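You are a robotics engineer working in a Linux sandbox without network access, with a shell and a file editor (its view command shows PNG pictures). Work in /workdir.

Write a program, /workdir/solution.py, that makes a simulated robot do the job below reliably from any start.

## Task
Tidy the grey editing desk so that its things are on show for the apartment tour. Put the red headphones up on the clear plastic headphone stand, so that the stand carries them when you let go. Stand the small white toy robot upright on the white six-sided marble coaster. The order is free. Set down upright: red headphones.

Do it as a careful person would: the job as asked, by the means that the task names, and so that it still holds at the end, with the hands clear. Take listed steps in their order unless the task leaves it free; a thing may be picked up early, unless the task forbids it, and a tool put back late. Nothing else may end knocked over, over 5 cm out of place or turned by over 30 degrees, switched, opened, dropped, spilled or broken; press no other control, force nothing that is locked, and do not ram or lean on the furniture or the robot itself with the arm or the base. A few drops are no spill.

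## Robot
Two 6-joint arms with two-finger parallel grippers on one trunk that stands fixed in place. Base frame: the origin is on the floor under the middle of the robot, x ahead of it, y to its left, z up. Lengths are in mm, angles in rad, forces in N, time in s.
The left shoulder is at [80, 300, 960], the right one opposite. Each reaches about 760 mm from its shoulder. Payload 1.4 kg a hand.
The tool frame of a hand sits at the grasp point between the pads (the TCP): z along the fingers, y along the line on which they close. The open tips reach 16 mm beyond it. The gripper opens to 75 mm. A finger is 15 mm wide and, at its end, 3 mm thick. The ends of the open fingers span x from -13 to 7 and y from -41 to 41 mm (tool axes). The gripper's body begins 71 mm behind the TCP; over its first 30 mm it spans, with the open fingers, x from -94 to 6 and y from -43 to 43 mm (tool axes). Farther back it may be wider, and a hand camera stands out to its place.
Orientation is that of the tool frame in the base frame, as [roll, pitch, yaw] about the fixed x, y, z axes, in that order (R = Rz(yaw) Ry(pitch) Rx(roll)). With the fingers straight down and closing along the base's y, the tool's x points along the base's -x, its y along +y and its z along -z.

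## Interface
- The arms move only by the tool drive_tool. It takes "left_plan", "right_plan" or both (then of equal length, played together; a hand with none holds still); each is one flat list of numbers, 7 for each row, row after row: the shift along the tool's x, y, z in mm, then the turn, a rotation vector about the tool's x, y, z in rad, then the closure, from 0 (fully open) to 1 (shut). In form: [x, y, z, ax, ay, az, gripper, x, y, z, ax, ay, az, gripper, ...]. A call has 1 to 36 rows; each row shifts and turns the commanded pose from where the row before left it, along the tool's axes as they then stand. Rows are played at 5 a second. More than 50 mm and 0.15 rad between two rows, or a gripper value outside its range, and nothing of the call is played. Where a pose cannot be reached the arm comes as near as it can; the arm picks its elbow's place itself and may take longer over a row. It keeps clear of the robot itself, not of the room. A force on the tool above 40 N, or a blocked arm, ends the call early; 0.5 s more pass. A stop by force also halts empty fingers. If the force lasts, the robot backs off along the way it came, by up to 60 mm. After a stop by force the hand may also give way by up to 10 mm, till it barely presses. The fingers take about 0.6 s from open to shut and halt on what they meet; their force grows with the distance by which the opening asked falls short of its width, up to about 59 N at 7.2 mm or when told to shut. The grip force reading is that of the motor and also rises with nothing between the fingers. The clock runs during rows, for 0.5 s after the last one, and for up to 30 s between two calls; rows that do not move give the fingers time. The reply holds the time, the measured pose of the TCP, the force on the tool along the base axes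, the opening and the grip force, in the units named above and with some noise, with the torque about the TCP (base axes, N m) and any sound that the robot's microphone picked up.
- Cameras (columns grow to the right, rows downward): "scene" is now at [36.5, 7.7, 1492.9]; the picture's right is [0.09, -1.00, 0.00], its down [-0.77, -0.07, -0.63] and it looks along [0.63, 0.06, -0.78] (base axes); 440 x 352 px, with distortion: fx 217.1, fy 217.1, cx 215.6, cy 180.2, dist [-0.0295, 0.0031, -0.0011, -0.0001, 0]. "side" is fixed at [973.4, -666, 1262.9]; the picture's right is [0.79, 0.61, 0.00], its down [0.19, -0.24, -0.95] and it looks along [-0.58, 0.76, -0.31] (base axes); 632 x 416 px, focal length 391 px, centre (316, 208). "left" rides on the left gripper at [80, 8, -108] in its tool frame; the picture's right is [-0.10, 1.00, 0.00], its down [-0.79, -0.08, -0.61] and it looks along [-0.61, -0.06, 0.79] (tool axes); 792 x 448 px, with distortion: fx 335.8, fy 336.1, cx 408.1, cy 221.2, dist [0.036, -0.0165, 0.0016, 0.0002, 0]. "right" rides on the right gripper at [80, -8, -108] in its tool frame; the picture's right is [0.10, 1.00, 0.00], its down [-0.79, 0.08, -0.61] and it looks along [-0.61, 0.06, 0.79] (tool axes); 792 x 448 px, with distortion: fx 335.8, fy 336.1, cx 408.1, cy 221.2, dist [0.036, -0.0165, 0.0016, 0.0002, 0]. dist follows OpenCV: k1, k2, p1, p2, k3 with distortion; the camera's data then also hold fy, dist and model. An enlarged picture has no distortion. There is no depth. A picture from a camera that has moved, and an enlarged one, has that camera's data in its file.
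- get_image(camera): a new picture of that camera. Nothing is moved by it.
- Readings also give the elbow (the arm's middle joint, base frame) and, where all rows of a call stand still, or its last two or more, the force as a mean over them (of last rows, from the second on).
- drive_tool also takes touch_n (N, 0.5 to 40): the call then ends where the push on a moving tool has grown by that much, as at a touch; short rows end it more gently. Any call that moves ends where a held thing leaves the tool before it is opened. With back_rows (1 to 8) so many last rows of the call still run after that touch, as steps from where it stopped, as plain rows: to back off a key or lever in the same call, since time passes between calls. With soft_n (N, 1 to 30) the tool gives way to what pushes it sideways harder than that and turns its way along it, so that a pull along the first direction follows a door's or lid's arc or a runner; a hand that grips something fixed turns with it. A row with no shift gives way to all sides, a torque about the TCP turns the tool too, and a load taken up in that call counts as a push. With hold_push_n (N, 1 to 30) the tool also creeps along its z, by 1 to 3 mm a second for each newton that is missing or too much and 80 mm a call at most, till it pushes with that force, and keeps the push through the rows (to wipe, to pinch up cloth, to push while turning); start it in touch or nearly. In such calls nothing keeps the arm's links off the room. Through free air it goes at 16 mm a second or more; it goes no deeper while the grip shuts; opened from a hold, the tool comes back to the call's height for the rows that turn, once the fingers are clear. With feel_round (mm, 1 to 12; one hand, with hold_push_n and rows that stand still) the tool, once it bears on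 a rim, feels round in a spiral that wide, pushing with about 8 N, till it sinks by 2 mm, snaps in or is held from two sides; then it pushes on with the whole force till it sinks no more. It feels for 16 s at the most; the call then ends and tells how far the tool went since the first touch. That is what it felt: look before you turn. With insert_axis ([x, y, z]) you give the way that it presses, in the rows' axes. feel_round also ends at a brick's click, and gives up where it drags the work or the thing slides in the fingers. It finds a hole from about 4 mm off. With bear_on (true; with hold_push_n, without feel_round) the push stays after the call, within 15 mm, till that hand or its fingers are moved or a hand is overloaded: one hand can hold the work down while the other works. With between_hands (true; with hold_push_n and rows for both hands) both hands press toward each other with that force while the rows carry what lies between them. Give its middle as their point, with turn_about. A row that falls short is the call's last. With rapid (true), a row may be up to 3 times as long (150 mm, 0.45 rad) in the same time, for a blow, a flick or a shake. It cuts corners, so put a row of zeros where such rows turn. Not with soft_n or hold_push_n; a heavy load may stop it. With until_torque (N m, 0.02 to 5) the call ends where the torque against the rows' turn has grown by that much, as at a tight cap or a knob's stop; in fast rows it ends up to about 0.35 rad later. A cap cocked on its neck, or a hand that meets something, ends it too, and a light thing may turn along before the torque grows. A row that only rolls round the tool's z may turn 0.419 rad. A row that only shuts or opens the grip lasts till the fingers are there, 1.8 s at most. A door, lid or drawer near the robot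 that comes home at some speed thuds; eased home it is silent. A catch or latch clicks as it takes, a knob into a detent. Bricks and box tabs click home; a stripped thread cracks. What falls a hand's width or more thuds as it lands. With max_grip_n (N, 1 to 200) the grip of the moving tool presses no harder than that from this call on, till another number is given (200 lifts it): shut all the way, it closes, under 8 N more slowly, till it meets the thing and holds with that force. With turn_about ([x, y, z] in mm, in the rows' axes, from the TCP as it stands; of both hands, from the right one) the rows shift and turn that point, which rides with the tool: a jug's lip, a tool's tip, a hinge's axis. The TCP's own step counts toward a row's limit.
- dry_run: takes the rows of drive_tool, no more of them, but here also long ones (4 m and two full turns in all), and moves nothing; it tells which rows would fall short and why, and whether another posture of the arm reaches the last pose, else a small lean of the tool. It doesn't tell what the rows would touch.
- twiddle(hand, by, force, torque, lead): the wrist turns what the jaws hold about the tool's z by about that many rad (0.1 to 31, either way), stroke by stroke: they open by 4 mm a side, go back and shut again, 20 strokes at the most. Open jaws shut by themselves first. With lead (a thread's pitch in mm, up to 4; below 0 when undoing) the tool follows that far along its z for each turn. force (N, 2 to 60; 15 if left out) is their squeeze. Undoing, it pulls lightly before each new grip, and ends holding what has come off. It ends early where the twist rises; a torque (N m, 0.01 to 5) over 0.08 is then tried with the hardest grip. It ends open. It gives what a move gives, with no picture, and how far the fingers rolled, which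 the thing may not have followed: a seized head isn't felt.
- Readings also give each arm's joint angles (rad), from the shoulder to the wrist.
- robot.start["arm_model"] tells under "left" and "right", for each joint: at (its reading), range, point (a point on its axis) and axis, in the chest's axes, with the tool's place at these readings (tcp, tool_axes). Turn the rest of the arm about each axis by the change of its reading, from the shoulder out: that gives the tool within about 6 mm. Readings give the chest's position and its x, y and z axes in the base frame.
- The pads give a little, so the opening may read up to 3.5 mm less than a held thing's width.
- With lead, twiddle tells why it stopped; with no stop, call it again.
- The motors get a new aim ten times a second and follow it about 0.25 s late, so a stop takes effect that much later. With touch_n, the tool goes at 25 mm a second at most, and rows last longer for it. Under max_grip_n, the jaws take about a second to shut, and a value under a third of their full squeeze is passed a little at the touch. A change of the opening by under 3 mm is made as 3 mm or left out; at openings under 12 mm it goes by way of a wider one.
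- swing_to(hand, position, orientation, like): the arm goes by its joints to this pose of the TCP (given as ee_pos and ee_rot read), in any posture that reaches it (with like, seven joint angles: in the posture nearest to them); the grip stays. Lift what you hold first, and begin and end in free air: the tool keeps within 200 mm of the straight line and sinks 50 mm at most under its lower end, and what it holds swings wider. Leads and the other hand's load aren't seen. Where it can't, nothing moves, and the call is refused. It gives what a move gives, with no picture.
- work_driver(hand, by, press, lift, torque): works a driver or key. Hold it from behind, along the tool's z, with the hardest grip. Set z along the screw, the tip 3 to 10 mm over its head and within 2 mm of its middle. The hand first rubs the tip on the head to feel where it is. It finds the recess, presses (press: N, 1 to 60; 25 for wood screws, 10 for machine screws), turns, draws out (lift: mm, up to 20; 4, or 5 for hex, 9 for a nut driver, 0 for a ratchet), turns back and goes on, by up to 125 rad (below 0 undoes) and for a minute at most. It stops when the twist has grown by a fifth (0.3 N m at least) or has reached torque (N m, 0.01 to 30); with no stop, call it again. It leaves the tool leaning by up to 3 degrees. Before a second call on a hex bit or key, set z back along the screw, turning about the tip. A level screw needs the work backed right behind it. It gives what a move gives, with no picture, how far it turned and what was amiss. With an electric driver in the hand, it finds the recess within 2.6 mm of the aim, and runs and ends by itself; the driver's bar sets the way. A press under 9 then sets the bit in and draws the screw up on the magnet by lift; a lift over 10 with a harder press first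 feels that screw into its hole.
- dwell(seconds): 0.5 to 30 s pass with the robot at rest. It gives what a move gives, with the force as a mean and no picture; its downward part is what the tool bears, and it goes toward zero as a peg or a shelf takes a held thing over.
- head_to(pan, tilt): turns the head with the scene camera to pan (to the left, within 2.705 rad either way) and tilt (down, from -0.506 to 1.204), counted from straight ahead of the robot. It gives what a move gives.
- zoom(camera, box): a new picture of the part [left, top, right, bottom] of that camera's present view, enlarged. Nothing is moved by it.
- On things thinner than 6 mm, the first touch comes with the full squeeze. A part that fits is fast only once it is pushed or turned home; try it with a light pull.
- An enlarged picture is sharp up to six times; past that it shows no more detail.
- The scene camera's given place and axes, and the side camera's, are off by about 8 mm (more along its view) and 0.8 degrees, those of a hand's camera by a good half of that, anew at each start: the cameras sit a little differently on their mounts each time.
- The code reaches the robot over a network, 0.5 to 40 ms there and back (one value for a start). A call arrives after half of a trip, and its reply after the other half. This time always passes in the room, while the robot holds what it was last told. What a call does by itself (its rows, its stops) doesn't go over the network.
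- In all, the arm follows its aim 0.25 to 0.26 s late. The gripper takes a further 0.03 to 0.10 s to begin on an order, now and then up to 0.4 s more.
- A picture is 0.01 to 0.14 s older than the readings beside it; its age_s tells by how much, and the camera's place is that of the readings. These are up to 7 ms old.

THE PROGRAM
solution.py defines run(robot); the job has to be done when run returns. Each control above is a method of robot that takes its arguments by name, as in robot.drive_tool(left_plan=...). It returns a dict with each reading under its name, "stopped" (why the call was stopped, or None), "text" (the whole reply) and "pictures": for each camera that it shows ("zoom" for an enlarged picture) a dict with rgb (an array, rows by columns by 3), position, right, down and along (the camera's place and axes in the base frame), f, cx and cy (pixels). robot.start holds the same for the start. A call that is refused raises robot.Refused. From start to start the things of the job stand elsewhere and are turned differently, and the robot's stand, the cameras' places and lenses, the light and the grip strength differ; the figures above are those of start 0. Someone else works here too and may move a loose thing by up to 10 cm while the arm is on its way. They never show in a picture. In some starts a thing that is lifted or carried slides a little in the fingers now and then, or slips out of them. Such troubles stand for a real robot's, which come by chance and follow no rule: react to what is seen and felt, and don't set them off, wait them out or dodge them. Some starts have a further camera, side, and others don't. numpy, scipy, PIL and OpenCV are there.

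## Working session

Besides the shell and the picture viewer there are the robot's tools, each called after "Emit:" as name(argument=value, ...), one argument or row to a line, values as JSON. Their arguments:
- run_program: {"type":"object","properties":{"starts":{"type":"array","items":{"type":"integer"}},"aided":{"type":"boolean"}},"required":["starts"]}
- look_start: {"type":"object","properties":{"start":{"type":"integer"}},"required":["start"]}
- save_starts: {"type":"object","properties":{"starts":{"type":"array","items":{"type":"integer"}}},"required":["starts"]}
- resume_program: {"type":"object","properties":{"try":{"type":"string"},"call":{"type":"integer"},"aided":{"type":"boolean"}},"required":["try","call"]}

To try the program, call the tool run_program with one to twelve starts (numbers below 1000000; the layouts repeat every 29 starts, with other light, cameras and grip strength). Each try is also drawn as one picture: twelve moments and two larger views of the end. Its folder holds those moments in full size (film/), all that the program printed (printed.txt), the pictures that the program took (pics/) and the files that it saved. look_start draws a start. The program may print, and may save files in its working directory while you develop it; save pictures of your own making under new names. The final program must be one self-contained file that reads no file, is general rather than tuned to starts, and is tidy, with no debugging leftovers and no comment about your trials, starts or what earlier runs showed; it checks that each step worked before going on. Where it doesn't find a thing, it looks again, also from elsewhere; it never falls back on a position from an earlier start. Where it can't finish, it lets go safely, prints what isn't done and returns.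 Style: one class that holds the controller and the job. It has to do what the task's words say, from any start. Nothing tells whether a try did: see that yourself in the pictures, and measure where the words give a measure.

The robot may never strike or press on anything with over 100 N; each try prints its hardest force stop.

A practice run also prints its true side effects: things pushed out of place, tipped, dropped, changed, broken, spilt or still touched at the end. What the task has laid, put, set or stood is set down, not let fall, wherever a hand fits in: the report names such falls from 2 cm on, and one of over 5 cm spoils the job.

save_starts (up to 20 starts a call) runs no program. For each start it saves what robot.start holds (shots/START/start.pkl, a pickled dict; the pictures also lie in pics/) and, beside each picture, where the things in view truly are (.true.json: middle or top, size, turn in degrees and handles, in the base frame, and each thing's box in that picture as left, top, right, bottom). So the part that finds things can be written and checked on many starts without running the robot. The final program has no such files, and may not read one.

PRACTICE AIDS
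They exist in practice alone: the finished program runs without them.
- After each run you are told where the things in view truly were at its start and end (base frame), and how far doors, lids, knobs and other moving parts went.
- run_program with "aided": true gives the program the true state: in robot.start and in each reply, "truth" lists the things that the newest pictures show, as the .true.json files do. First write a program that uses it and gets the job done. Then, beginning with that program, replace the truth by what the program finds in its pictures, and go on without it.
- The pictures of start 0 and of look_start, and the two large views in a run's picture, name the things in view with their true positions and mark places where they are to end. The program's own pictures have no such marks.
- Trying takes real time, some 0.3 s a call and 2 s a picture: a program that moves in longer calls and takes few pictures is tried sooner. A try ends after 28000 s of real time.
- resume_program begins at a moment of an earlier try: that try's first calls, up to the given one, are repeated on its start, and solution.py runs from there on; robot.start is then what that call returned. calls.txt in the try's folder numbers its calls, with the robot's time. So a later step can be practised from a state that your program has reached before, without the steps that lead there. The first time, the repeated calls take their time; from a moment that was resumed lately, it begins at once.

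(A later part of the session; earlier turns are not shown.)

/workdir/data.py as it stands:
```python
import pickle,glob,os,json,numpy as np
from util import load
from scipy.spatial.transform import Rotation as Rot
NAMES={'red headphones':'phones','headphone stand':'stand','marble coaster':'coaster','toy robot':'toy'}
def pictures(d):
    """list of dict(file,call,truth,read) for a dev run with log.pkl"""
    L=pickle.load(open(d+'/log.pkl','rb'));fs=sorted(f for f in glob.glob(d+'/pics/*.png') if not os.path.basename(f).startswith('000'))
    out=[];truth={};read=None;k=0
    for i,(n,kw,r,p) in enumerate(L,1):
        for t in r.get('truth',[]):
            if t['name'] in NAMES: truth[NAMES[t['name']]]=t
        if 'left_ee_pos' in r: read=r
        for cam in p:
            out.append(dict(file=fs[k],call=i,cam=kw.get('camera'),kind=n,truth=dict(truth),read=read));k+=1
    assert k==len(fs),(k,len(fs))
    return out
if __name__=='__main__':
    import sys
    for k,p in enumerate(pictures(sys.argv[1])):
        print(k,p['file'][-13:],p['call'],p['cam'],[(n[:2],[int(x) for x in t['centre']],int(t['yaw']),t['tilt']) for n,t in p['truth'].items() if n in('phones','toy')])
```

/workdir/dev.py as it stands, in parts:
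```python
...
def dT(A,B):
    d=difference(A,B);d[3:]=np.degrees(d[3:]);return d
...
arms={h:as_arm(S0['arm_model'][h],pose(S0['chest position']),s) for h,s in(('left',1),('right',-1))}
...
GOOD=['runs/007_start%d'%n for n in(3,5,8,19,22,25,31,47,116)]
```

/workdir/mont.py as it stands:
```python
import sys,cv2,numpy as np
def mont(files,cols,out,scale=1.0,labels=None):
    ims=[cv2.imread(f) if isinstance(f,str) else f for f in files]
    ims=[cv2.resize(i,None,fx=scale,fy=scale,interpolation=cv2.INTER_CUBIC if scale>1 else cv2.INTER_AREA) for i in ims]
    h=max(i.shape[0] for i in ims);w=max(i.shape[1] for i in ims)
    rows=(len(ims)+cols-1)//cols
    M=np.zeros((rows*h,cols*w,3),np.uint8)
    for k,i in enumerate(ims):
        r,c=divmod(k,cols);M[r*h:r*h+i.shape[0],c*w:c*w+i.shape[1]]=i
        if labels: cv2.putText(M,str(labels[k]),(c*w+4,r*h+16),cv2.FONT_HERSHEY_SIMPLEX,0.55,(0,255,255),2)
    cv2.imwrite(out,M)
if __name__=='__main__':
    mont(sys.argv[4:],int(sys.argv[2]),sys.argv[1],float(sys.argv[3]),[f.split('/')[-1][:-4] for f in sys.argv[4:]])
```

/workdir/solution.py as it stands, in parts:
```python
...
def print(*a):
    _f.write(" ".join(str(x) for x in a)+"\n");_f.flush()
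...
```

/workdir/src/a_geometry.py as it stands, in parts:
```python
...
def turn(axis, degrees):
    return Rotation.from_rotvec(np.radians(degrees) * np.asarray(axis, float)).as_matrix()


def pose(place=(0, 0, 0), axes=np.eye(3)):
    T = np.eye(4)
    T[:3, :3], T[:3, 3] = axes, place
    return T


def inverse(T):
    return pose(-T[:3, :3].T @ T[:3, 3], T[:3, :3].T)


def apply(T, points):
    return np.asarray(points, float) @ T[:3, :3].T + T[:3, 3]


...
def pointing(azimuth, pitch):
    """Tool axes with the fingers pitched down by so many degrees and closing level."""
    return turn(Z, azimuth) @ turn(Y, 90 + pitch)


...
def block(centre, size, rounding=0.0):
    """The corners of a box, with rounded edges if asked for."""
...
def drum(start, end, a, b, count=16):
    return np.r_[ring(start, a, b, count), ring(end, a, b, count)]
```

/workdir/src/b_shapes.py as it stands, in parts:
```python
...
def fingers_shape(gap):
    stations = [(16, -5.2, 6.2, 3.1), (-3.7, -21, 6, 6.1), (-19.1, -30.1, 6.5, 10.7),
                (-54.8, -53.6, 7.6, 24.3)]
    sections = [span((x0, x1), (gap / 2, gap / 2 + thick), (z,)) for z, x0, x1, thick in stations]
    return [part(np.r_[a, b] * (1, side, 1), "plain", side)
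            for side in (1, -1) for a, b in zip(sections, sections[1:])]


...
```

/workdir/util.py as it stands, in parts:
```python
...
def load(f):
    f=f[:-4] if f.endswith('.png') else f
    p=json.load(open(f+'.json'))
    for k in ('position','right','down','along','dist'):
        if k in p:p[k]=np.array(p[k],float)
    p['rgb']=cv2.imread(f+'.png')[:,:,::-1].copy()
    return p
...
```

View /workdir/v/a.png

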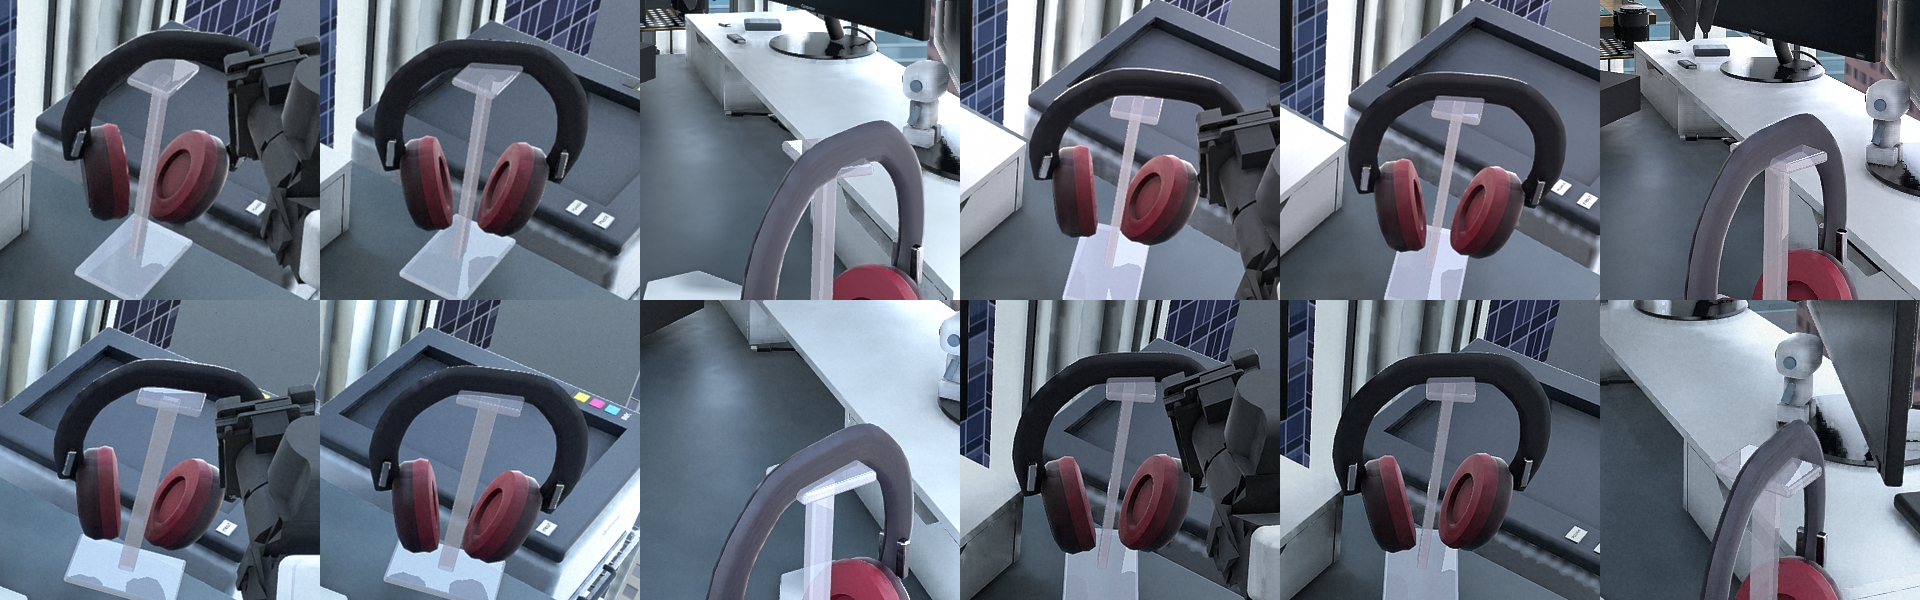

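```bash
cd /workdir; cat > src/d_arm.py <<'E'
# ---------------------------------------------------------------- the arms
SIDES = {"left": 1, "right": -1}
JOINTS = [0, 1, 3, 4, 5, 6]
OPEN = 75.0


def as_arm(model, chest, side):
    axes = np.array(model["axis"], float)[JOINTS] @ chest[:3, :3].T
    axes /= np.linalg.norm(axes, axis=1)[:, None]
    points = apply(chest, model["point"])[JOINTS]
    tool = chest @ pose(model["tcp"], Rotation.from_matrix(np.array(model["tool_axes"]).T).as_matrix())
    wrist = points[4] + axes[4] * (axes[4] @ (points[5] - points[4]))
    arm = {"at": np.array(model["at"])[JOINTS], "range": np.array(model["range"])[JOINTS].T,
           "points": points, "axes": axes, "tool": tool, "side": side,
           "wrist": apply(inverse(tool), wrist),
           "shoulder": (np.hypot(*(points[1] - points[0])[:2]), points[1, 2] - points[0, 2]),
           "links": np.linalg.norm(np.diff([*points[1:4], wrist], axis=0), axis=1)}
    arm["bends"] = bends(arm, tool)
    arm["senses"] = np.sign(bends(arm, forward(arm, arm["at"] + 0.1)[0]) - arm["bends"])
    return arm


def forward(arm, q):
    """The tool's pose at these joint angles, and each joint's point and axis."""
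    R, t, points, axes = np.eye(3), np.zeros(3), [], []
    for point, axis, angle in zip(arm["points"], arm["axes"], q - arm["at"]):
        points.append(R @ point + t)
        axes.append(R @ axis)
        R = R @ cv2.Rodrigues(axis * angle)[0]
        t = points[-1] - R @ point
    return pose(t, R) @ arm["tool"], np.array(points), np.array(axes)


def bends(arm, T):
    """The arm's swing, its three pitches, and the hand's sway and roll for a tool pose."""
    x, y, z = T[:3, :3] @ arm["wrist"] + T[:3, 3] - arm["points"][0]
    swing = math.atan2(y, x)
    c, s = math.cos(swing), math.sin(swing)
    across = c * T[1, :3] - s * T[0, :3]
    pitch = math.atan2(-T[2, 2], c * T[0, 2] + s * T[1, 2])
    upper, fore, short = arm["links"]
    out = math.hypot(x, y) - arm["shoulder"][0] - short * math.cos(pitch)
    up = z - arm["shoulder"][1] + short * math.sin(pitch)
    fold = (out ** 2 + up ** 2 - upper ** 2 - fore ** 2) / (2 * upper * fore)
    if abs(fold) > 1 or abs(across[2]) > 0.999:
        return None
    elbow = math.acos(fold)
    shoulder = -math.atan2(up, out) - math.atan2(fore * math.sin(elbow), upper + fore * fold)
    return np.array([swing, shoulder, elbow, math.remainder(pitch - shoulder - elbow, math.tau),
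                     math.asin(across[2]), math.atan2(across[0], across[1])])


def solve(arm, T, spare):
    """The joint angles for a tool pose, with so much to spare (rad) at each limit, or None."""
    bent = bends(arm, T)
    if bent is None or bent[2] < 0.1 + 2.5 * spare or abs(bent[4]) > 1.3 - spare:
        return None
    q = arm["at"] + arm["senses"] * (bent - arm["bends"])
    return q if (q > arm["range"][0] + spare).all() and (q < arm["range"][1] - spare).all() else None


def strain(arm, T, q):
    """A cost that grows as the arm stretches out and as its joints near their limits."""
    _, _, elbow, _, sway, _ = bends(arm, T)
    spare = np.minimum(q - arm["range"][0], arm["range"][1] - q)
    return (np.maximum(0, 1 - spare / 0.45) ** 2).sum() * 3 + 12 * max(0, 0.75 - elbow) ** 2 + sway ** 2


def arm_balls(arm, q, gap):
    """Balls (x, y, z, radius) that cover the hand and the forearm."""
    T, points, axes = forward(arm, q)
    finger = [(0, 2, 8, 2), (-7, 4, -10, 11), (-14, 8, -28, 19), (-6, 11, -52, 16),
              (-40, 11, -52, 18), (-75, 11, -54, 17)]
    balls = [(x, s * (y + gap / 2), z, r) for x, y, z, r in finger for s in (1, -1)]
    balls += [(x, y, -78, 22) for x in (-13, -44, -75) for y in (-24, 24)]
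    balls += [(-43, 0, -110, 33), (-43, 0, -150, 34)]
    balls += [(x, 8 * arm["side"], -108, r) for x, r in ((5, 8), (25, 8), (45, 8), (80, 18))]
    balls = np.array(balls, float)
    balls[:, :3] = apply(T, balls[:, :3])
    links = [(points[4], 38), (points[4] + 25 * arm["side"] * axes[4], 38),
             ((points[3] + points[4]) / 2, 42)]
    links += [(points[3] + k / 6 * (points[2] - points[3]), 45) for k in range(7)]
    return np.r_[balls, [(*p, r) for p, r in links]]


def arm_shape(arm, q, T, gap):
    """Convex parts, in the base frame, that cover the hand at T and the forearm in a picture."""
    _, points, axes = forward(arm, q)
    parts = [p[0] for p in fingers_shape(gap)]
    parts += [block((-42, s * (gap / 2 + 12), -54), (98, 24, 24)) for s in (1, -1)]
    parts += [block((-44, 0, -72), (100, 86, 30)), drum((-43, 0, -80), (-43, 0, -175), 31 * X, 31 * Y),
              block((30, 8 * arm["side"], -108), (90, 10, 10)),
              block((80, 8 * arm["side"], -108), (30, 24, 30), 8)]
    parts = [apply(T, p) for p in parts]
    motor = points[4] + 22 * arm["side"] * axes[4]
    for a, b, size in ((points[4], motor, 72), (points[4], points[3], 76), (points[3], points[2], 86)):
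        parts.append(np.r_[block(a, [size] * 3, size / 2.5), block(b, [size] * 3, size / 2.5)])
    return [(p,) for p in parts]


def as_obstacles(placed):
    """The face planes of all parts of these (shape, pose) pairs, and where each part's begin."""
    planes = [p[1] @ inverse(T) for shape, T in placed for p in shape]
    return np.concatenate(planes).astype(np.float32), np.cumsum([0] + [len(p) for p in planes[:-1]])


def clearance(balls, obstacles):
    planes, starts = obstacles
    heights = balls[:, :3].astype(np.float32) @ planes[:, :3].T + planes[:, 3]
    return float((np.maximum.reduceat(heights, starts, axis=1).min(1) - balls[:, 3]).min())


def surface_balls(name, T):
    """Points spread over a thing at this pose, as balls without a radius."""
    return np.c_[apply(T, SURFACES[name]), np.zeros(len(SURFACES[name]))]


def thinned(shape):
    points = np.concatenate([p[0] for p in shape])
    return points[np.unique(np.floor(points / 11), axis=0, return_index=True)[1]]


SURFACES = {name: thinned(SHAPES[name]) for name in ("headphones", "toy")}


def headphones_grasps():
    """Ways to take the band by its edges: (cost, tool pose on the thing, opening it leaves)."""
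    for side, (place, angle, cost), pitch, roll in itertools.product(
            (-1, 1), (((85, 0, 48), 72, 0), ((69, 0, 75), 48, 2)), (0, 20, 40), (0, 180)):
        axes = turn(Y, side * (angle - 90)) @ pointing(-90, pitch) @ turn(Z, roll)
        yield cost + pitch / 10 + roll / 90, pose(np.multiply(place, (side, 1, 1)), axes), 30


def toy_grasps():
    """Ways to take the toy by its head, and from below by its legs."""
    for azimuth, width in ((90, 53), (270, 53), (0, 40), (180, 40)):
        for pitch, roll in itertools.product((25, 20, 15, 30, 40, 50, 65, 0), (0, 180)):
            axes = pointing(azimuth, pitch) @ turn(Z, roll)
            cost = abs(pitch - 25) / 12 + roll / 90 + (azimuth != 90) / 2
            yield cost, pose(27 * Z - 4 * axes[:, 2], axes), width
    for azimuth, pitch in itertools.product((90, 270), (-30, -45, -55)):
        axes = pointing(azimuth, pitch) @ turn(Z, 180 * (pitch < -90))
        yield 8, pose(-37 * Z - 5 * axes[:, 2], axes), 37


GRASPS = {"headphones": list(headphones_grasps()), "toy": list(toy_grasps())}
E
sed -i 's/ @ turn(Z, 180 \* (pitch < -90))//' src/d_arm.py
sed -i '1i import itertools\nimport math\n' src/a_geometry.py
cat > t1.py <<'E'
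from dev import *
for d in GOOD[:3]:
    L=pickle.load(open(d+'/log.pkl','rb'));E=[]
    for n,k,r,p in L:
        if 'left_ee_pos' in r:
            for h in arms:
                T=pose(r[h+'_ee_pos'],Rotation.from_euler('xyz',r[h+'_ee_rot']).as_matrix());q=solve(arms[h],T,-.1)
                if q is not None:E.append(np.r_[np.degrees(q-np.array(r[h+'_joint angles'])[JOINTS]),dT(forward(arms[h],q)[0],T)])
    print(len(E),np.abs(E).max(0))
print(arms['left']['senses'],arms['right']['senses'],arms['left']['links'],arms['left']['wrist'],arms['left']['bends'])
print(np.round(GRASPS['headphones'][0][1],2).tolist(),np.round(GRASPS['toy'][0][1],2).tolist(),[len(v) for v in SURFACES.values()],[sum(len(p[1]) for p in s) for s in SHAPES.values()])
E
python3 t1.py
```

```text
92 [0.1 0.6 1.3 0.7 0.2 0.2 0.  0.  0.1 0.  0.  0. ]
96 [0.1 0.2 0.3 0.2 0.2 0.1 0.  0.  0.1 0.  0.  0. ]
92 [0.1 0.2 0.2 0.2 0.2 0.1 0.1 0.  0.1 0.  0.  0. ]
[-1.  1.  1.  1.  1. -1.] [ 1.  1.  1.  1. -1.  1.] [264.  252.3  74. ] [ -44.1    0.1 -166.3] [ 0.  -1.1  1.4  1.3 -0.   0. ]
[[-0.31, 0.95, 0.0, -85.0], [-0.0, 0.0, -1.0, 0.0], [-0.95, -0.31, 0.0, 48.0], [0.0, 0.0, 0.0, 1.0]] [[-0.0, -1.0, 0.0, -0.0], [-0.42, 0.0, 0.91, -3.63], [-0.91, 0.0, -0.42, 28.69], [0.0, 0.0, 0.0, 1.0]] [388, 106] [892, 418, 18, 8]
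```

```bash
cd /workdir && ls && ls src && cat src/a_geometry.py src/b_shapes.py
```

```text
aided_v1.py
bundle.py
data.py
dev.py
fingers.pkl
kin.py
mont.py
phones.pkl
pics
room.pkl
runs
shapes_dev.py
shots
show.py
solution.py
src
stand.pkl
start0
summ.py
t1.py
tl.py
toy.pkl
util.py
v
a_geometry.py
b_shapes.py
c_vision.py
d_arm.py
import itertools
import math

import cv2
import numpy as np
from scipy.spatial import ConvexHull
from scipy.spatial.transform import Rotation

X, Y, Z = np.eye(3)


# ---------------------------------------------------------------- poses

def turn(axis, degrees):
    return Rotation.from_rotvec(np.radians(degrees) * np.asarray(axis, float)).as_matrix()


def pose(place=(0, 0, 0), axes=np.eye(3)):
    T = np.eye(4)
    T[:3, :3], T[:3, 3] = axes, place
    return T


def inverse(T):
    return pose(-T[:3, :3].T @ T[:3, 3], T[:3, :3].T)


def apply(T, points):
    return np.asarray(points, float) @ T[:3, :3].T + T[:3, 3]


def shifted(T, by):
    return pose(T[:3, 3] + by, T[:3, :3])


def difference(A, B):
    """The shift (mm) and rotation vector (rad) that take pose B to pose A, in base axes."""
    return np.r_[A[:3, 3] - B[:3, 3], Rotation.from_matrix(A[:3, :3] @ B[:3, :3].T).as_rotvec()]


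def moved(T, step):
    return pose(T[:3, 3] + step[:3], Rotation.from_rotvec(step[3:]).as_matrix() @ T[:3, :3])


def heading(v):
    return np.degrees(np.arctan2(v[1], v[0]))


def tilt(T):
    return np.degrees(np.arccos(np.clip(T[2, 2], -1, 1)))


def pointing(azimuth, pitch):
    """Tool axes with the fingers pitched down by so many degrees and closing level."""
    return turn(Z, azimuth) @ turn(Y, 90 + pitch)


# ---------------------------------------------------------------- shapes
# A shape is a list of convex parts: (corners, face planes, look, group).

def part(points, look, group=None):
    points = np.asarray(points, float)
    planes = np.unique(ConvexHull(points).equations.round(3), axis=0)
    return points, planes, look, group or object()


def block(centre, size, rounding=0.0):
    """The corners of a box, with rounded edges if asked for."""
    signs = np.array([(i, j, k) for i in (-1, 1) for j in (-1, 1) for k in (-1, 1)])
    corner = np.asarray(size) / 2 - rounding
    if rounding:
        ways = np.array([(i, j, k) for i in (0, 1) for j in (0, 1) for k in (0, 1)][1:])
        corner = corner + rounding * ways / np.linalg.norm(ways, axis=1)[:, None]
    return centre + (signs[:, None] * np.atleast_2d(corner)).reshape(-1, 3)


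def ring(centre, a, b, count=16):
    """Points round an ellipse with the half axes a and b."""
    t = np.arange(count)[:, None] * 2 * np.pi / count
    return centre + np.cos(t) * a + np.sin(t) * b


def drum(start, end, a, b, count=16):
    return np.r_[ring(start, a, b, count), ring(end, a, b, count)]
def span(xs, ys, zs):
    return np.array([(x, y, z) for x in xs for y in ys for z in zs], float)


def mirrored(parts):
    return [part(points * (side, 1, 1), *rest) for side in (1, -1) for points, *rest in parts]


def headphones_shape():
    """Upright about their middle: x from cup to cup, z up to the top of the band."""
    band = np.array([(0, 100.6, 14.9), (29.9, 99.7, 15), (45.2, 95.6, 15), (63.4, 81.4, 14.9),
                     (79.2, 62.9, 14.9), (88.2, 41.1, 14.7), (91.7, 15.3, 15), (92.7, -3.7, 12.6),
                     (89.8, -31.9, 6.3)])
    spine = band[:, :1] * X + band[:, 1:2] * Z
    outward = np.cross(np.r_[[X], np.gradient(spine, axis=0)[1:]], Y)
    outward *= band[:, 2:] / np.linalg.norm(outward, axis=1)[:, None]
    sections = [ring(c, a, 6.3 * Y, 12) for c, a in zip(spine, outward)]
    parts = [(np.r_[a, b], "band", "band") for a, b in zip(sections, sections[1:])]
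    cup = pose((43.4, 0, -57), turn(Y, 17.9))
    for look, rings in (
            ("shell", [(0, 42.6, 51.9), (12, 42, 51.4), (19.7, 34.5, 43.6), (22.8, 30.4, 34.7)]),
            ("cushion", [(0, 42.6, 51.9), (-7.1, 43.9, 53.5), (-16.1, 40.3, 49.6)]),
            ("recess", [(-16.1, 24, 29.3), (-16.4, 24, 29.3)])):
        points = np.concatenate([ring(x * X, a * Y, b * Z, 20) for x, a, b in rings])
        parts.append((apply(cup, points), look))
    parts += [(block((87.1, y, -12.6), (7.3, 1, 31.1)), "bright") for y in (10.9, -10.9)]
    return mirrored(parts)


def toy_shape():
    """Upright about its middle, facing along -y."""
    return [part(block((0, 0, 27.4), (54.8, 40.7, 42.8), 12), "white"),
            part(block((0, 0, -9.6), (34.6, 25.4, 35.7), 5.9), "white"),
            part(block((0, -13, -9.4), (19.4, 0.3, 15.1)), "slate")] + mirrored([
                (block((11, -1.4, -38), (15.9, 31.3, 19.8), 2.6), "white"),
                (drum((11, -21, 29), (11, -21.3, 29), 6.3 * X, 6.3 * Z), "slate"),
                (drum((20, 0, 27.3), (30.2, 0, 27.3), 6.2 * Y, 6.2 * Z), "slate"),
                (drum((15.2, -2.8, 4.9), (26.7, -2.8, -19.3), 4 * Y, (3.6, 0, 1.7), 12), "slate")])


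def fingers_shape(gap):
    stations = [(16, -5.2, 6.2, 3.1), (-3.7, -21, 6, 6.1), (-19.1, -30.1, 6.5, 10.7),
                (-54.8, -53.6, 7.6, 24.3)]
    sections = [span((x0, x1), (gap / 2, gap / 2 + thick), (z,)) for z, x0, x1, thick in stations]
    return [part(np.r_[a, b] * (1, side, 1), "plain", side)
            for side in (1, -1) for a, b in zip(sections, sections[1:])]


def upright_slab(a, b, low, high, back):
    return [(*(np.add(end, k * np.array(back))), z) for end in (a, b) for k in (0, 1) for z in (low, high)]


SHAPES = {
    "headphones": headphones_shape(),
    "toy": toy_shape(),
    "stand": [part(block((0, 0, -118), (124, 80, 4.1)), "clear"),
              part(block((0, 0, 115.6), (59, 43.4, 5.8)), "clear"),
              part(block((0, 0, 0), (17.3, 9.3, 230)), "clear")],
    "coaster": [part(drum(5 * Z, 5.5 * Z, 58 * X, 58 * Y, 6), "bright")],
}
# How each thing can rest: its axes, its middle's height, and the turns (degrees) worth trying.
RESTS = {
    "headphones": [(turn(X, 101), 35, range(0, 360, 6))],
    "toy": [(np.eye(3), 48, range(0, 360, 15))]
    + [(turn(X, a), 19, range(0, 360, 10)) for a in (-86, 86)]
    + [(turn(Y, a), 29, range(0, 360, 10)) for a in (-90, 90)],
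    "stand": [(np.eye(3), 120, range(0, 180, 10))],
    "coaster": [(np.eye(3), 5.5, range(0, 60, 10))],
}
# The furniture in its own frame: x along the desk, y toward its back, z up from the floor.
DESK, RISER, FOOT = 760, 860, 869
DESK_FRONT, DESK_END, RISER_FRONT, RISER_END = 183, 745, 480, 652
FOOT_MIDDLE, FOOT_RADIUS = (388, 664), 94
FURNITURE = [
    part(span((-720, 754), (DESK_FRONT, 760), (735, DESK)), "plain"),
    part(span((-640, RISER_END), (RISER_FRONT, 753), (850, RISER)), "plain", "riser"),
    part(span((315, RISER_END), (RISER_FRONT, 753), (DESK, 850)), "plain", "riser"),
    part(upright_slab((124, 737), (628.5, 538), 928, 1249.5, (2.4, 6.3)), "black"),
    part(drum((*FOOT_MIDDLE, RISER), (*FOOT_MIDDLE, FOOT - 1), FOOT_RADIUS * X, FOOT_RADIUS * Y, 24), "black"),
    part(span((810, 1121), (222, 591), (758, 778)), "plain"),
]
FARTHER_FURNITURE = [
    part(upright_slab((-400, 545), (105, 735), 922, 1250, (-7, 20)), "black"),
    part(drum((*FOOT_MIDDLE, RISER), (*FOOT_MIDDLE, 1020), 30 * X, 30 * Y, 8), "black"),
    part(span((530, 630), (595, 670), (RISER, 876)), "black"),
]
```

```bash
cd /workdir && cat src/c_vision.py src/d_arm.py
```

```text
# ---------------------------------------------------------------- seeing
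# How each look stands out from what lies beside it, in (brightness, redness, blueness):
# the weights of a step of known sign and those of a step of either sign. Where two looks
# meet, the later one in this table decides.
LOOKS = {
    "plain": ((0, 0, 0), (1, 2, 0)),
    "white": ((0, 0, 0), (1, 1, 0)),
    "band": ((-0.2, 1, 0), (0.8, 1.5, 0)),
    "shell": ((0, 2, 0), (0.5, 0, 0)),
    "clear": ((0.3, 4, 0), (0.6, 0, 0)),
    "bright": ((1, 0, 0), (0, 0, 0)),
    "black": ((-1, 0, 0), (0, 0, 0)),
    "slate": ((-0.6, -2, 0), (0.3, 0, 0)),
    "cushion": ((0, 1.5, 0), (0, 0, 0)),
    "recess": ((0, 0, 0), (1, 0, 0)),
}
SIGNED, EITHER = np.array(list(LOOKS.values()), np.float32).transpose(1, 0, 2)
RANK = {look: rank for rank, look in enumerate(LOOKS)}
CONTRAST = 0.08


def as_view(picture):
    """A picture without distortion, in brightness and colour channels, with its camera."""
    rgb, f = picture["rgb"], picture["f"]
    centre = np.array([picture["cx"], picture["cy"]]) - 0.5
    if picture.get("dist") is not None:
        lens = np.array([[f, 0, centre[0]], [0, picture.get("fy", f), centre[1]], [0, 0, 1]])
        ideal = np.array([[f, 0, centre[0]], [0, f, centre[1]], [0, 0, 1]])
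        maps = cv2.initUndistortRectifyMap(lens, np.array(picture["dist"], float), None, ideal,
                                           rgb.shape[1::-1], cv2.CV_32FC1)
        rgb = cv2.remap(rgb, *maps, cv2.INTER_LINEAR, borderMode=cv2.BORDER_REPLICATE)
    r, g, b = cv2.split(np.log(cv2.GaussianBlur(rgb.astype(np.float32), (0, 0), 0.7) + 25))
    axes = np.array([picture[k] for k in ("right", "down", "along")], float).T
    return {"image": cv2.merge([(r + g + b) / 3, r - g, b - g]), "f": f, "centre": centre,
            "camera": pose(picture["position"], Rotation.from_matrix(axes).as_matrix()),
            "open": np.ones(rgb.shape[:2], np.uint8)}


def project(view, T, points):
    q = apply(inverse(view["camera"]) @ T, points)
    return view["centre"] + view["f"] * q[..., :2] / np.maximum(q[..., 2:], 1.0)


def covered(view, shape, T, margin):
    """The view with what this shape may hide left out; the margin is in pixels."""
    mask = view["open"].copy()
    for points, *_ in shape:
        if apply(inverse(view["camera"]) @ T, points)[:, 2].min() > 5:
            hull = cv2.convexHull(project(view, T, points).round().astype(np.int32))
            cv2.fillConvexPoly(mask, hull, 0)
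            cv2.polylines(mask, [hull], True, 0, int(2 * margin + 1))
    return dict(view, open=mask)


def in_sight(view, pixels):
    u, v = np.moveaxis(pixels.round().astype(int), -1, 0)
    rows, columns = view["open"].shape
    inside = (u > 2) & (v > 2) & (u < columns - 3) & (v < rows - 3)
    return inside & (view["open"][v.clip(0, rows - 1), u.clip(0, columns - 1)] > 0)


def first_met(shape, T, view, pixels, boxes):
    """For each pixel the number of the part that its ray meets first, or -1."""
    camera = inverse(T) @ view["camera"]
    rays = np.c_[(pixels - view["centre"]) / view["f"], np.ones(len(pixels))] @ camera[:3, :3].T
    depth, met = np.full(len(rays), np.inf), np.full(len(rays), -1)
    for number, ((_, planes, *_), (low, high)) in enumerate(zip(shape, boxes)):
        near = np.flatnonzero(((pixels >= low) & (pixels <= high)).all(1))
        slope = rays[near] @ planes[:, :3].T + 1e-12
        reach = -(planes[:, :3] @ camera[:3, 3] + planes[:, 3]) / slope
        enter = np.where(slope < 0, reach, 0).max(1)
        hit = (enter < np.where(slope > 0, reach, np.inf).min(1)) & (enter < depth[near])
        depth[near[hit]], met[near[hit]] = enter[hit], number
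    return met


def outline(shape, T, view, count):
    """About so many points on the edges that a shape shows: their places on it, their
    normals in the picture and the ranks of the looks that tell them."""
    sides, boxes = [], []
    for number, (points, *_) in enumerate(shape):
        pixels = project(view, T, points)
        boxes.append((pixels.min(0), pixels.max(0)))
        a = cv2.convexHull(pixels.astype(np.float32), returnPoints=False)[:, 0]
        b = np.roll(a, -1)
        sides.append(np.c_[points[a], points[b], pixels[b] - pixels[a], np.full(len(a), number)])
    sides = np.concatenate(sides)
    length = np.linalg.norm(sides[:, 6:8], axis=1) + 1e-9
    ends = np.cumsum(length)
    along = (np.arange(2 * count) + 0.5) * ends[-1] / (2 * count)
    side = np.searchsorted(ends, along)
    share = ((ends[side] - along) / length[side])[:, None]
    places = share * sides[side, :3] + (1 - share) * sides[side, 3:6]
    normals = sides[side][:, [7, 6]] * (1, -1) / length[side, None]
    pixels = project(view, T, places)
    probes = np.r_[pixels - 0.3 * normals, pixels + 1.5 * normals]
    inner, outer = first_met(shape, T, view, probes, boxes).reshape(2, -1)
    groups = np.array([p[3] for p in shape] + [None], object)
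    ranks = np.array([RANK[p[2]] for p in shape] + [-1])
    shown = (inner == sides[side, 8]) & (groups[inner] != groups[outer])
    normals[ranks[outer] > ranks[inner]] *= -1
    return places[shown], normals[shown], np.maximum(ranks[inner], ranks[outer])[shown]


def strength(step, signed, either):
    return np.maximum(0, (step * signed).sum(-1) + np.sqrt(((step * either) ** 2).sum(-1)))


def edges_across(view, pixels, normals, ranks, reach):
    """The edges met along each normal: how far out they lie and how sure they are."""
    out = np.arange(-reach - 2, reach + 3)
    line = pixels[:, None] + out[:, None] * normals[:, None]
    beside = (normals[:, ::-1] * (1, -1))[:, None]
    profile = sum(cv2.remap(view["image"], (line + k * beside).astype(np.float32), None,
                            cv2.INTER_LINEAR, borderMode=cv2.BORDER_REPLICATE)
                  for k in (-2.4, -1.2, 0, 1.2, 2.4)) / 5
    step = strength(profile[:, :-2] - profile[:, 2:], SIGNED[ranks, None], EITHER[ranks, None])
    before, peak, after = step[:, :-2], step[:, 1:-1], step[:, 2:]
    is_peak = (peak > before) & (peak >= after) & in_sight(view, line[:, 2:-2])
    fine = 0.5 * (after - before) / np.maximum(2 * peak - before - after, 1e-6)
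    sure = peak ** 2 / (peak ** 2 + CONTRAST ** 2) * np.sqrt(peak / (peak.max(1)[:, None] + 1e-6))
    return out[2:-2] + fine * is_peak, sure * is_peak


def leverage(view, T, places, normals):
    """How many pixels each edge point moves along its normal for a small move of the shape."""
    q = apply(inverse(view["camera"]) @ T, places)
    way = np.c_[normals, -(normals * q[:, :2]).sum(1) / q[:, 2]] * view["f"] / q[:, 2:]
    way = way @ view["camera"][:3, :3].T
    return np.c_[way, np.cross(places @ T[:3, :3].T, way)]


def fit(shape, start, view, spread, reach=10, expected=None, count=300):
    """Moves a shape till its edges lie on those of the picture. The spread (x, y, z in mm, then
    degrees about them) tells how far it may be from the expected pose. Gives the pose and the
    share of its edges that are borne out."""
    T, expected = start, start if expected is None else expected
    stiffness = np.diag(1 / np.r_[spread[:3], np.radians(spread[3:])] ** 2)
    for width in [reach * 0.65 ** k for k in range(12) if reach * 0.65 ** k > 2.2] + [2.0, 2.0]:
        places, normals, ranks = outline(shape, T, view, count)
        pixels = project(view, T, places)
        seen = in_sight(view, pixels)
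        if seen.sum() < 15:
            return T, 0.0
        out, sure = edges_across(view, pixels[seen], normals[seen], ranks[seen], int(1.5 * width + 1))
        lever = leverage(view, T, places[seen], normals[seen])
        step, blur = np.zeros(6), 0.6 * width
        for _ in range(5):
            match = sure * np.exp(-0.5 * ((out - (lever @ step)[:, None]) / blur) ** 2)
            total = match.sum(1) + 1e-9
            weight = total / (total + 0.3) / blur ** 2 * 100 / len(places)
            step = np.linalg.solve((lever.T * weight) @ lever + stiffness,
                                   lever.T @ (weight * (match * out).sum(1) / total)
                                   + stiffness @ difference(expected, T))
        T = moved(T, step)
    return T, float(match.max(1).sum() / (seen.sum() + 0.15 * (~seen).sum() + 5))


def reduced(view, factor):
    size = dict(dsize=None, fx=1 / factor, fy=1 / factor)
    return dict(view, image=cv2.resize(view["image"], interpolation=cv2.INTER_AREA, **size),
                open=cv2.resize(view["open"], interpolation=cv2.INTER_NEAREST, **size),
                f=view["f"] / factor, centre=(view["centre"] + 0.5) / factor - 0.5)


def edge_maps(view, rank):
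    """For 16 directions of the normal, how sure each pixel is to lie near such an edge."""
    across, down = (cv2.Sobel(view["image"], cv2.CV_32F, *d) / -4 for d in ((1, 0), (0, 1)))
    ways = ring(0, X[:2], Y[:2]).astype(np.float32)
    step = np.array([strength(c * across + s * down, SIGNED[rank], EITHER[rank]) for c, s in ways])
    sure = step ** 2 / (step ** 2 + 2 * CONTRAST ** 2) * (step > 0.9 * step.max(0))
    near = (cv2.GaussianBlur(cv2.dilate(m, np.ones((3, 3))), (0, 0), 0.8) for m in sure)
    return np.array([np.pad(np.where(view["open"], m - 0.6 * cv2.blur(m, (15, 15)), 0.1), 1)
                     for m in near])


def search(shape, view, guesses, spread, factor=2, tries=6, count=100):
    """Tries each guess, a pose with an array of shifts, then fits the most promising ones.
    Gives the best pose and the share of its edges that are borne out."""
    small, maps, found = reduced(view, factor), {}, []
    to_camera, (rows, columns) = inverse(view["camera"]), small["open"].shape
    left, top = (small["centre"] + 1.5).astype(np.float32)
    for T, shifts in guesses:
        if not len(shifts):
            continue
        places, normals, ranks = outline(shape, shifted(T, shifts.mean(0)), small, count)
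        ways = np.round(np.arctan2(normals[:, 1], normals[:, 0]) * 8 / np.pi).astype(int) % 16
        x, y, z = (apply(to_camera @ T, places).astype(np.float32).T[:, :, None]
                   + (shifts @ to_camera[:3, :3].T).astype(np.float32).T[:, None])
        scale = np.float32(small["f"]) / np.maximum(z, 1)
        u = np.clip(x * scale + left, 0, columns + 1).astype(np.int32)
        v = np.clip(y * scale + top, 0, rows + 1).astype(np.int32)
        cells = (ways[:, None] * (rows + 2) + v) * (columns + 2) + u
        score = np.zeros(len(shifts))
        for rank in np.unique(ranks):
            if rank not in maps:
                maps[rank] = edge_maps(small, rank)
            score += maps[rank].take(cells[ranks == rank]).sum(0) / len(ranks)
        found.append((score.max(), shifted(T, shifts[score.argmax()])))
    found.sort(key=lambda entry: -entry[0])
    fits = [fit(shape, T, view, spread, 3.5 * factor, count=3 * count) for _, T in found[:tries]]
    return max(fits, key=lambda entry: entry[1], default=(None, 0.0))


def lattice(a, b, radius, step):
    """Shifts over a disc that is spanned by the directions a and b."""
    i, j = np.mgrid[-radius:radius + 1e-6:step, -radius:radius + 1e-6:step].reshape(2, -1, 1)
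    return (i * a + j * b)[np.hypot(i, j)[:, 0] <= radius + 0.3 * step]
# ---------------------------------------------------------------- the arms
SIDES = {"left": 1, "right": -1}
JOINTS = [0, 1, 3, 4, 5, 6]
OPEN = 75.0


def as_arm(model, chest, side):
    axes = np.array(model["axis"], float)[JOINTS] @ chest[:3, :3].T
    axes /= np.linalg.norm(axes, axis=1)[:, None]
    points = apply(chest, model["point"])[JOINTS]
    tool = chest @ pose(model["tcp"], Rotation.from_matrix(np.array(model["tool_axes"]).T).as_matrix())
    wrist = points[4] + axes[4] * (axes[4] @ (points[5] - points[4]))
    arm = {"at": np.array(model["at"])[JOINTS], "range": np.array(model["range"])[JOINTS].T,
           "points": points, "axes": axes, "tool": tool, "side": side,
           "wrist": apply(inverse(tool), wrist),
           "shoulder": (np.hypot(*(points[1] - points[0])[:2]), points[1, 2] - points[0, 2]),
           "links": np.linalg.norm(np.diff([*points[1:4], wrist], axis=0), axis=1)}
    arm["bends"] = bends(arm, tool)
    arm["senses"] = np.sign(bends(arm, forward(arm, arm["at"] + 0.1)[0]) - arm["bends"])
    return arm


def forward(arm, q):
    """The tool's pose at these joint angles, and each joint's point and axis."""
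    R, t, points, axes = np.eye(3), np.zeros(3), [], []
    for point, axis, angle in zip(arm["points"], arm["axes"], q - arm["at"]):
        points.append(R @ point + t)
        axes.append(R @ axis)
        R = R @ cv2.Rodrigues(axis * angle)[0]
        t = points[-1] - R @ point
    return pose(t, R) @ arm["tool"], np.array(points), np.array(axes)


def bends(arm, T):
    """The arm's swing, its three pitches, and the hand's sway and roll for a tool pose."""
    x, y, z = T[:3, :3] @ arm["wrist"] + T[:3, 3] - arm["points"][0]
    swing = math.atan2(y, x)
    c, s = math.cos(swing), math.sin(swing)
    across = c * T[1, :3] - s * T[0, :3]
    pitch = math.atan2(-T[2, 2], c * T[0, 2] + s * T[1, 2])
    upper, fore, short = arm["links"]
    out = math.hypot(x, y) - arm["shoulder"][0] - short * math.cos(pitch)
    up = z - arm["shoulder"][1] + short * math.sin(pitch)
    fold = (out ** 2 + up ** 2 - upper ** 2 - fore ** 2) / (2 * upper * fore)
    if abs(fold) > 1 or abs(across[2]) > 0.999:
        return None
    elbow = math.acos(fold)
    shoulder = -math.atan2(up, out) - math.atan2(fore * math.sin(elbow), upper + fore * fold)
    return np.array([swing, shoulder, elbow, math.remainder(pitch - shoulder - elbow, math.tau),
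                     math.asin(across[2]), math.atan2(across[0], across[1])])


def solve(arm, T, spare):
    """The joint angles for a tool pose, with so much to spare (rad) at each limit, or None."""
    bent = bends(arm, T)
    if bent is None or bent[2] < 0.1 + 2.5 * spare or abs(bent[4]) > 1.3 - spare:
        return None
    q = arm["at"] + arm["senses"] * (bent - arm["bends"])
    return q if (q > arm["range"][0] + spare).all() and (q < arm["range"][1] - spare).all() else None


def strain(arm, T, q):
    """A cost that grows as the arm stretches out and as its joints near their limits."""
    _, _, elbow, _, sway, _ = bends(arm, T)
    spare = np.minimum(q - arm["range"][0], arm["range"][1] - q)
    return (np.maximum(0, 1 - spare / 0.45) ** 2).sum() * 3 + 12 * max(0, 0.75 - elbow) ** 2 + sway ** 2


def arm_balls(arm, q, gap):
    """Balls (x, y, z, radius) that cover the hand and the forearm."""
    T, points, axes = forward(arm, q)
    finger = [(0, 2, 8, 2), (-7, 4, -10, 11), (-14, 8, -28, 19), (-6, 11, -52, 16),
              (-40, 11, -52, 18), (-75, 11, -54, 17)]
    balls = [(x, s * (y + gap / 2), z, r) for x, y, z, r in finger for s in (1, -1)]
    balls += [(x, y, -78, 22) for x in (-13, -44, -75) for y in (-24, 24)]
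    balls += [(-43, 0, -110, 33), (-43, 0, -150, 34)]
    balls += [(x, 8 * arm["side"], -108, r) for x, r in ((5, 8), (25, 8), (45, 8), (80, 18))]
    balls = np.array(balls, float)
    balls[:, :3] = apply(T, balls[:, :3])
    links = [(points[4], 38), (points[4] + 25 * arm["side"] * axes[4], 38),
             ((points[3] + points[4]) / 2, 42)]
    links += [(points[3] + k / 6 * (points[2] - points[3]), 45) for k in range(7)]
    return np.r_[balls, [(*p, r) for p, r in links]]


def arm_shape(arm, q, T, gap):
    """Convex parts, in the base frame, that cover the hand at T and the forearm in a picture."""
    _, points, axes = forward(arm, q)
    parts = [p[0] for p in fingers_shape(gap)]
    parts += [block((-42, s * (gap / 2 + 12), -54), (98, 24, 24)) for s in (1, -1)]
    parts += [block((-44, 0, -72), (100, 86, 30)), drum((-43, 0, -80), (-43, 0, -175), 31 * X, 31 * Y),
              block((30, 8 * arm["side"], -108), (90, 10, 10)),
              block((80, 8 * arm["side"], -108), (30, 24, 30), 8)]
    parts = [apply(T, p) for p in parts]
    motor = points[4] + 22 * arm["side"] * axes[4]
    for a, b, size in ((points[4], motor, 72), (points[4], points[3], 76), (points[3], points[2], 86)):
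        parts.append(np.r_[block(a, [size] * 3, size / 2.5), block(b, [size] * 3, size / 2.5)])
    return [(p,) for p in parts]


def as_obstacles(placed):
    """The face planes of all parts of these (shape, pose) pairs, and where each part's begin."""
    planes = [p[1] @ inverse(T) for shape, T in placed for p in shape]
    return np.concatenate(planes).astype(np.float32), np.cumsum([0] + [len(p) for p in planes[:-1]])


def clearance(balls, obstacles):
    planes, starts = obstacles
    heights = balls[:, :3].astype(np.float32) @ planes[:, :3].T + planes[:, 3]
    return float((np.maximum.reduceat(heights, starts, axis=1).min(1) - balls[:, 3]).min())


def surface_balls(name, T):
    """Points spread over a thing at this pose, as balls without a radius."""
    return np.c_[apply(T, SURFACES[name]), np.zeros(len(SURFACES[name]))]


def thinned(shape):
    points = np.concatenate([p[0] for p in shape])
    return points[np.unique(np.floor(points / 11), axis=0, return_index=True)[1]]


SURFACES = {name: thinned(SHAPES[name]) for name in ("headphones", "toy")}


def headphones_grasps():
    """Ways to take the band by its edges: (cost, tool pose on the thing, opening it leaves)."""
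    for side, (place, angle, cost), pitch, roll in itertools.product(
            (-1, 1), (((85, 0, 48), 72, 0), ((69, 0, 75), 48, 2)), (0, 20, 40), (0, 180)):
        axes = turn(Y, side * (angle - 90)) @ pointing(-90, pitch) @ turn(Z, roll)
        yield cost + pitch / 10 + roll / 90, pose(np.multiply(place, (side, 1, 1)), axes), 30


def toy_grasps():
    """Ways to take the toy by its head, and from below by its legs."""
    for azimuth, width in ((90, 53), (270, 53), (0, 40), (180, 40)):
        for pitch, roll in itertools.product((25, 20, 15, 30, 40, 50, 65, 0), (0, 180)):
            axes = pointing(azimuth, pitch) @ turn(Z, roll)
            cost = abs(pitch - 25) / 12 + roll / 90 + (azimuth != 90) / 2
            yield cost, pose(27 * Z - 4 * axes[:, 2], axes), width
    for azimuth, pitch in itertools.product((90, 270), (-30, -45, -55)):
        axes = pointing(azimuth, pitch)
        yield 8, pose(-37 * Z - 5 * axes[:, 2], axes), 37


GRASPS = {"headphones": list(headphones_grasps()), "toy": list(toy_grasps())}
```

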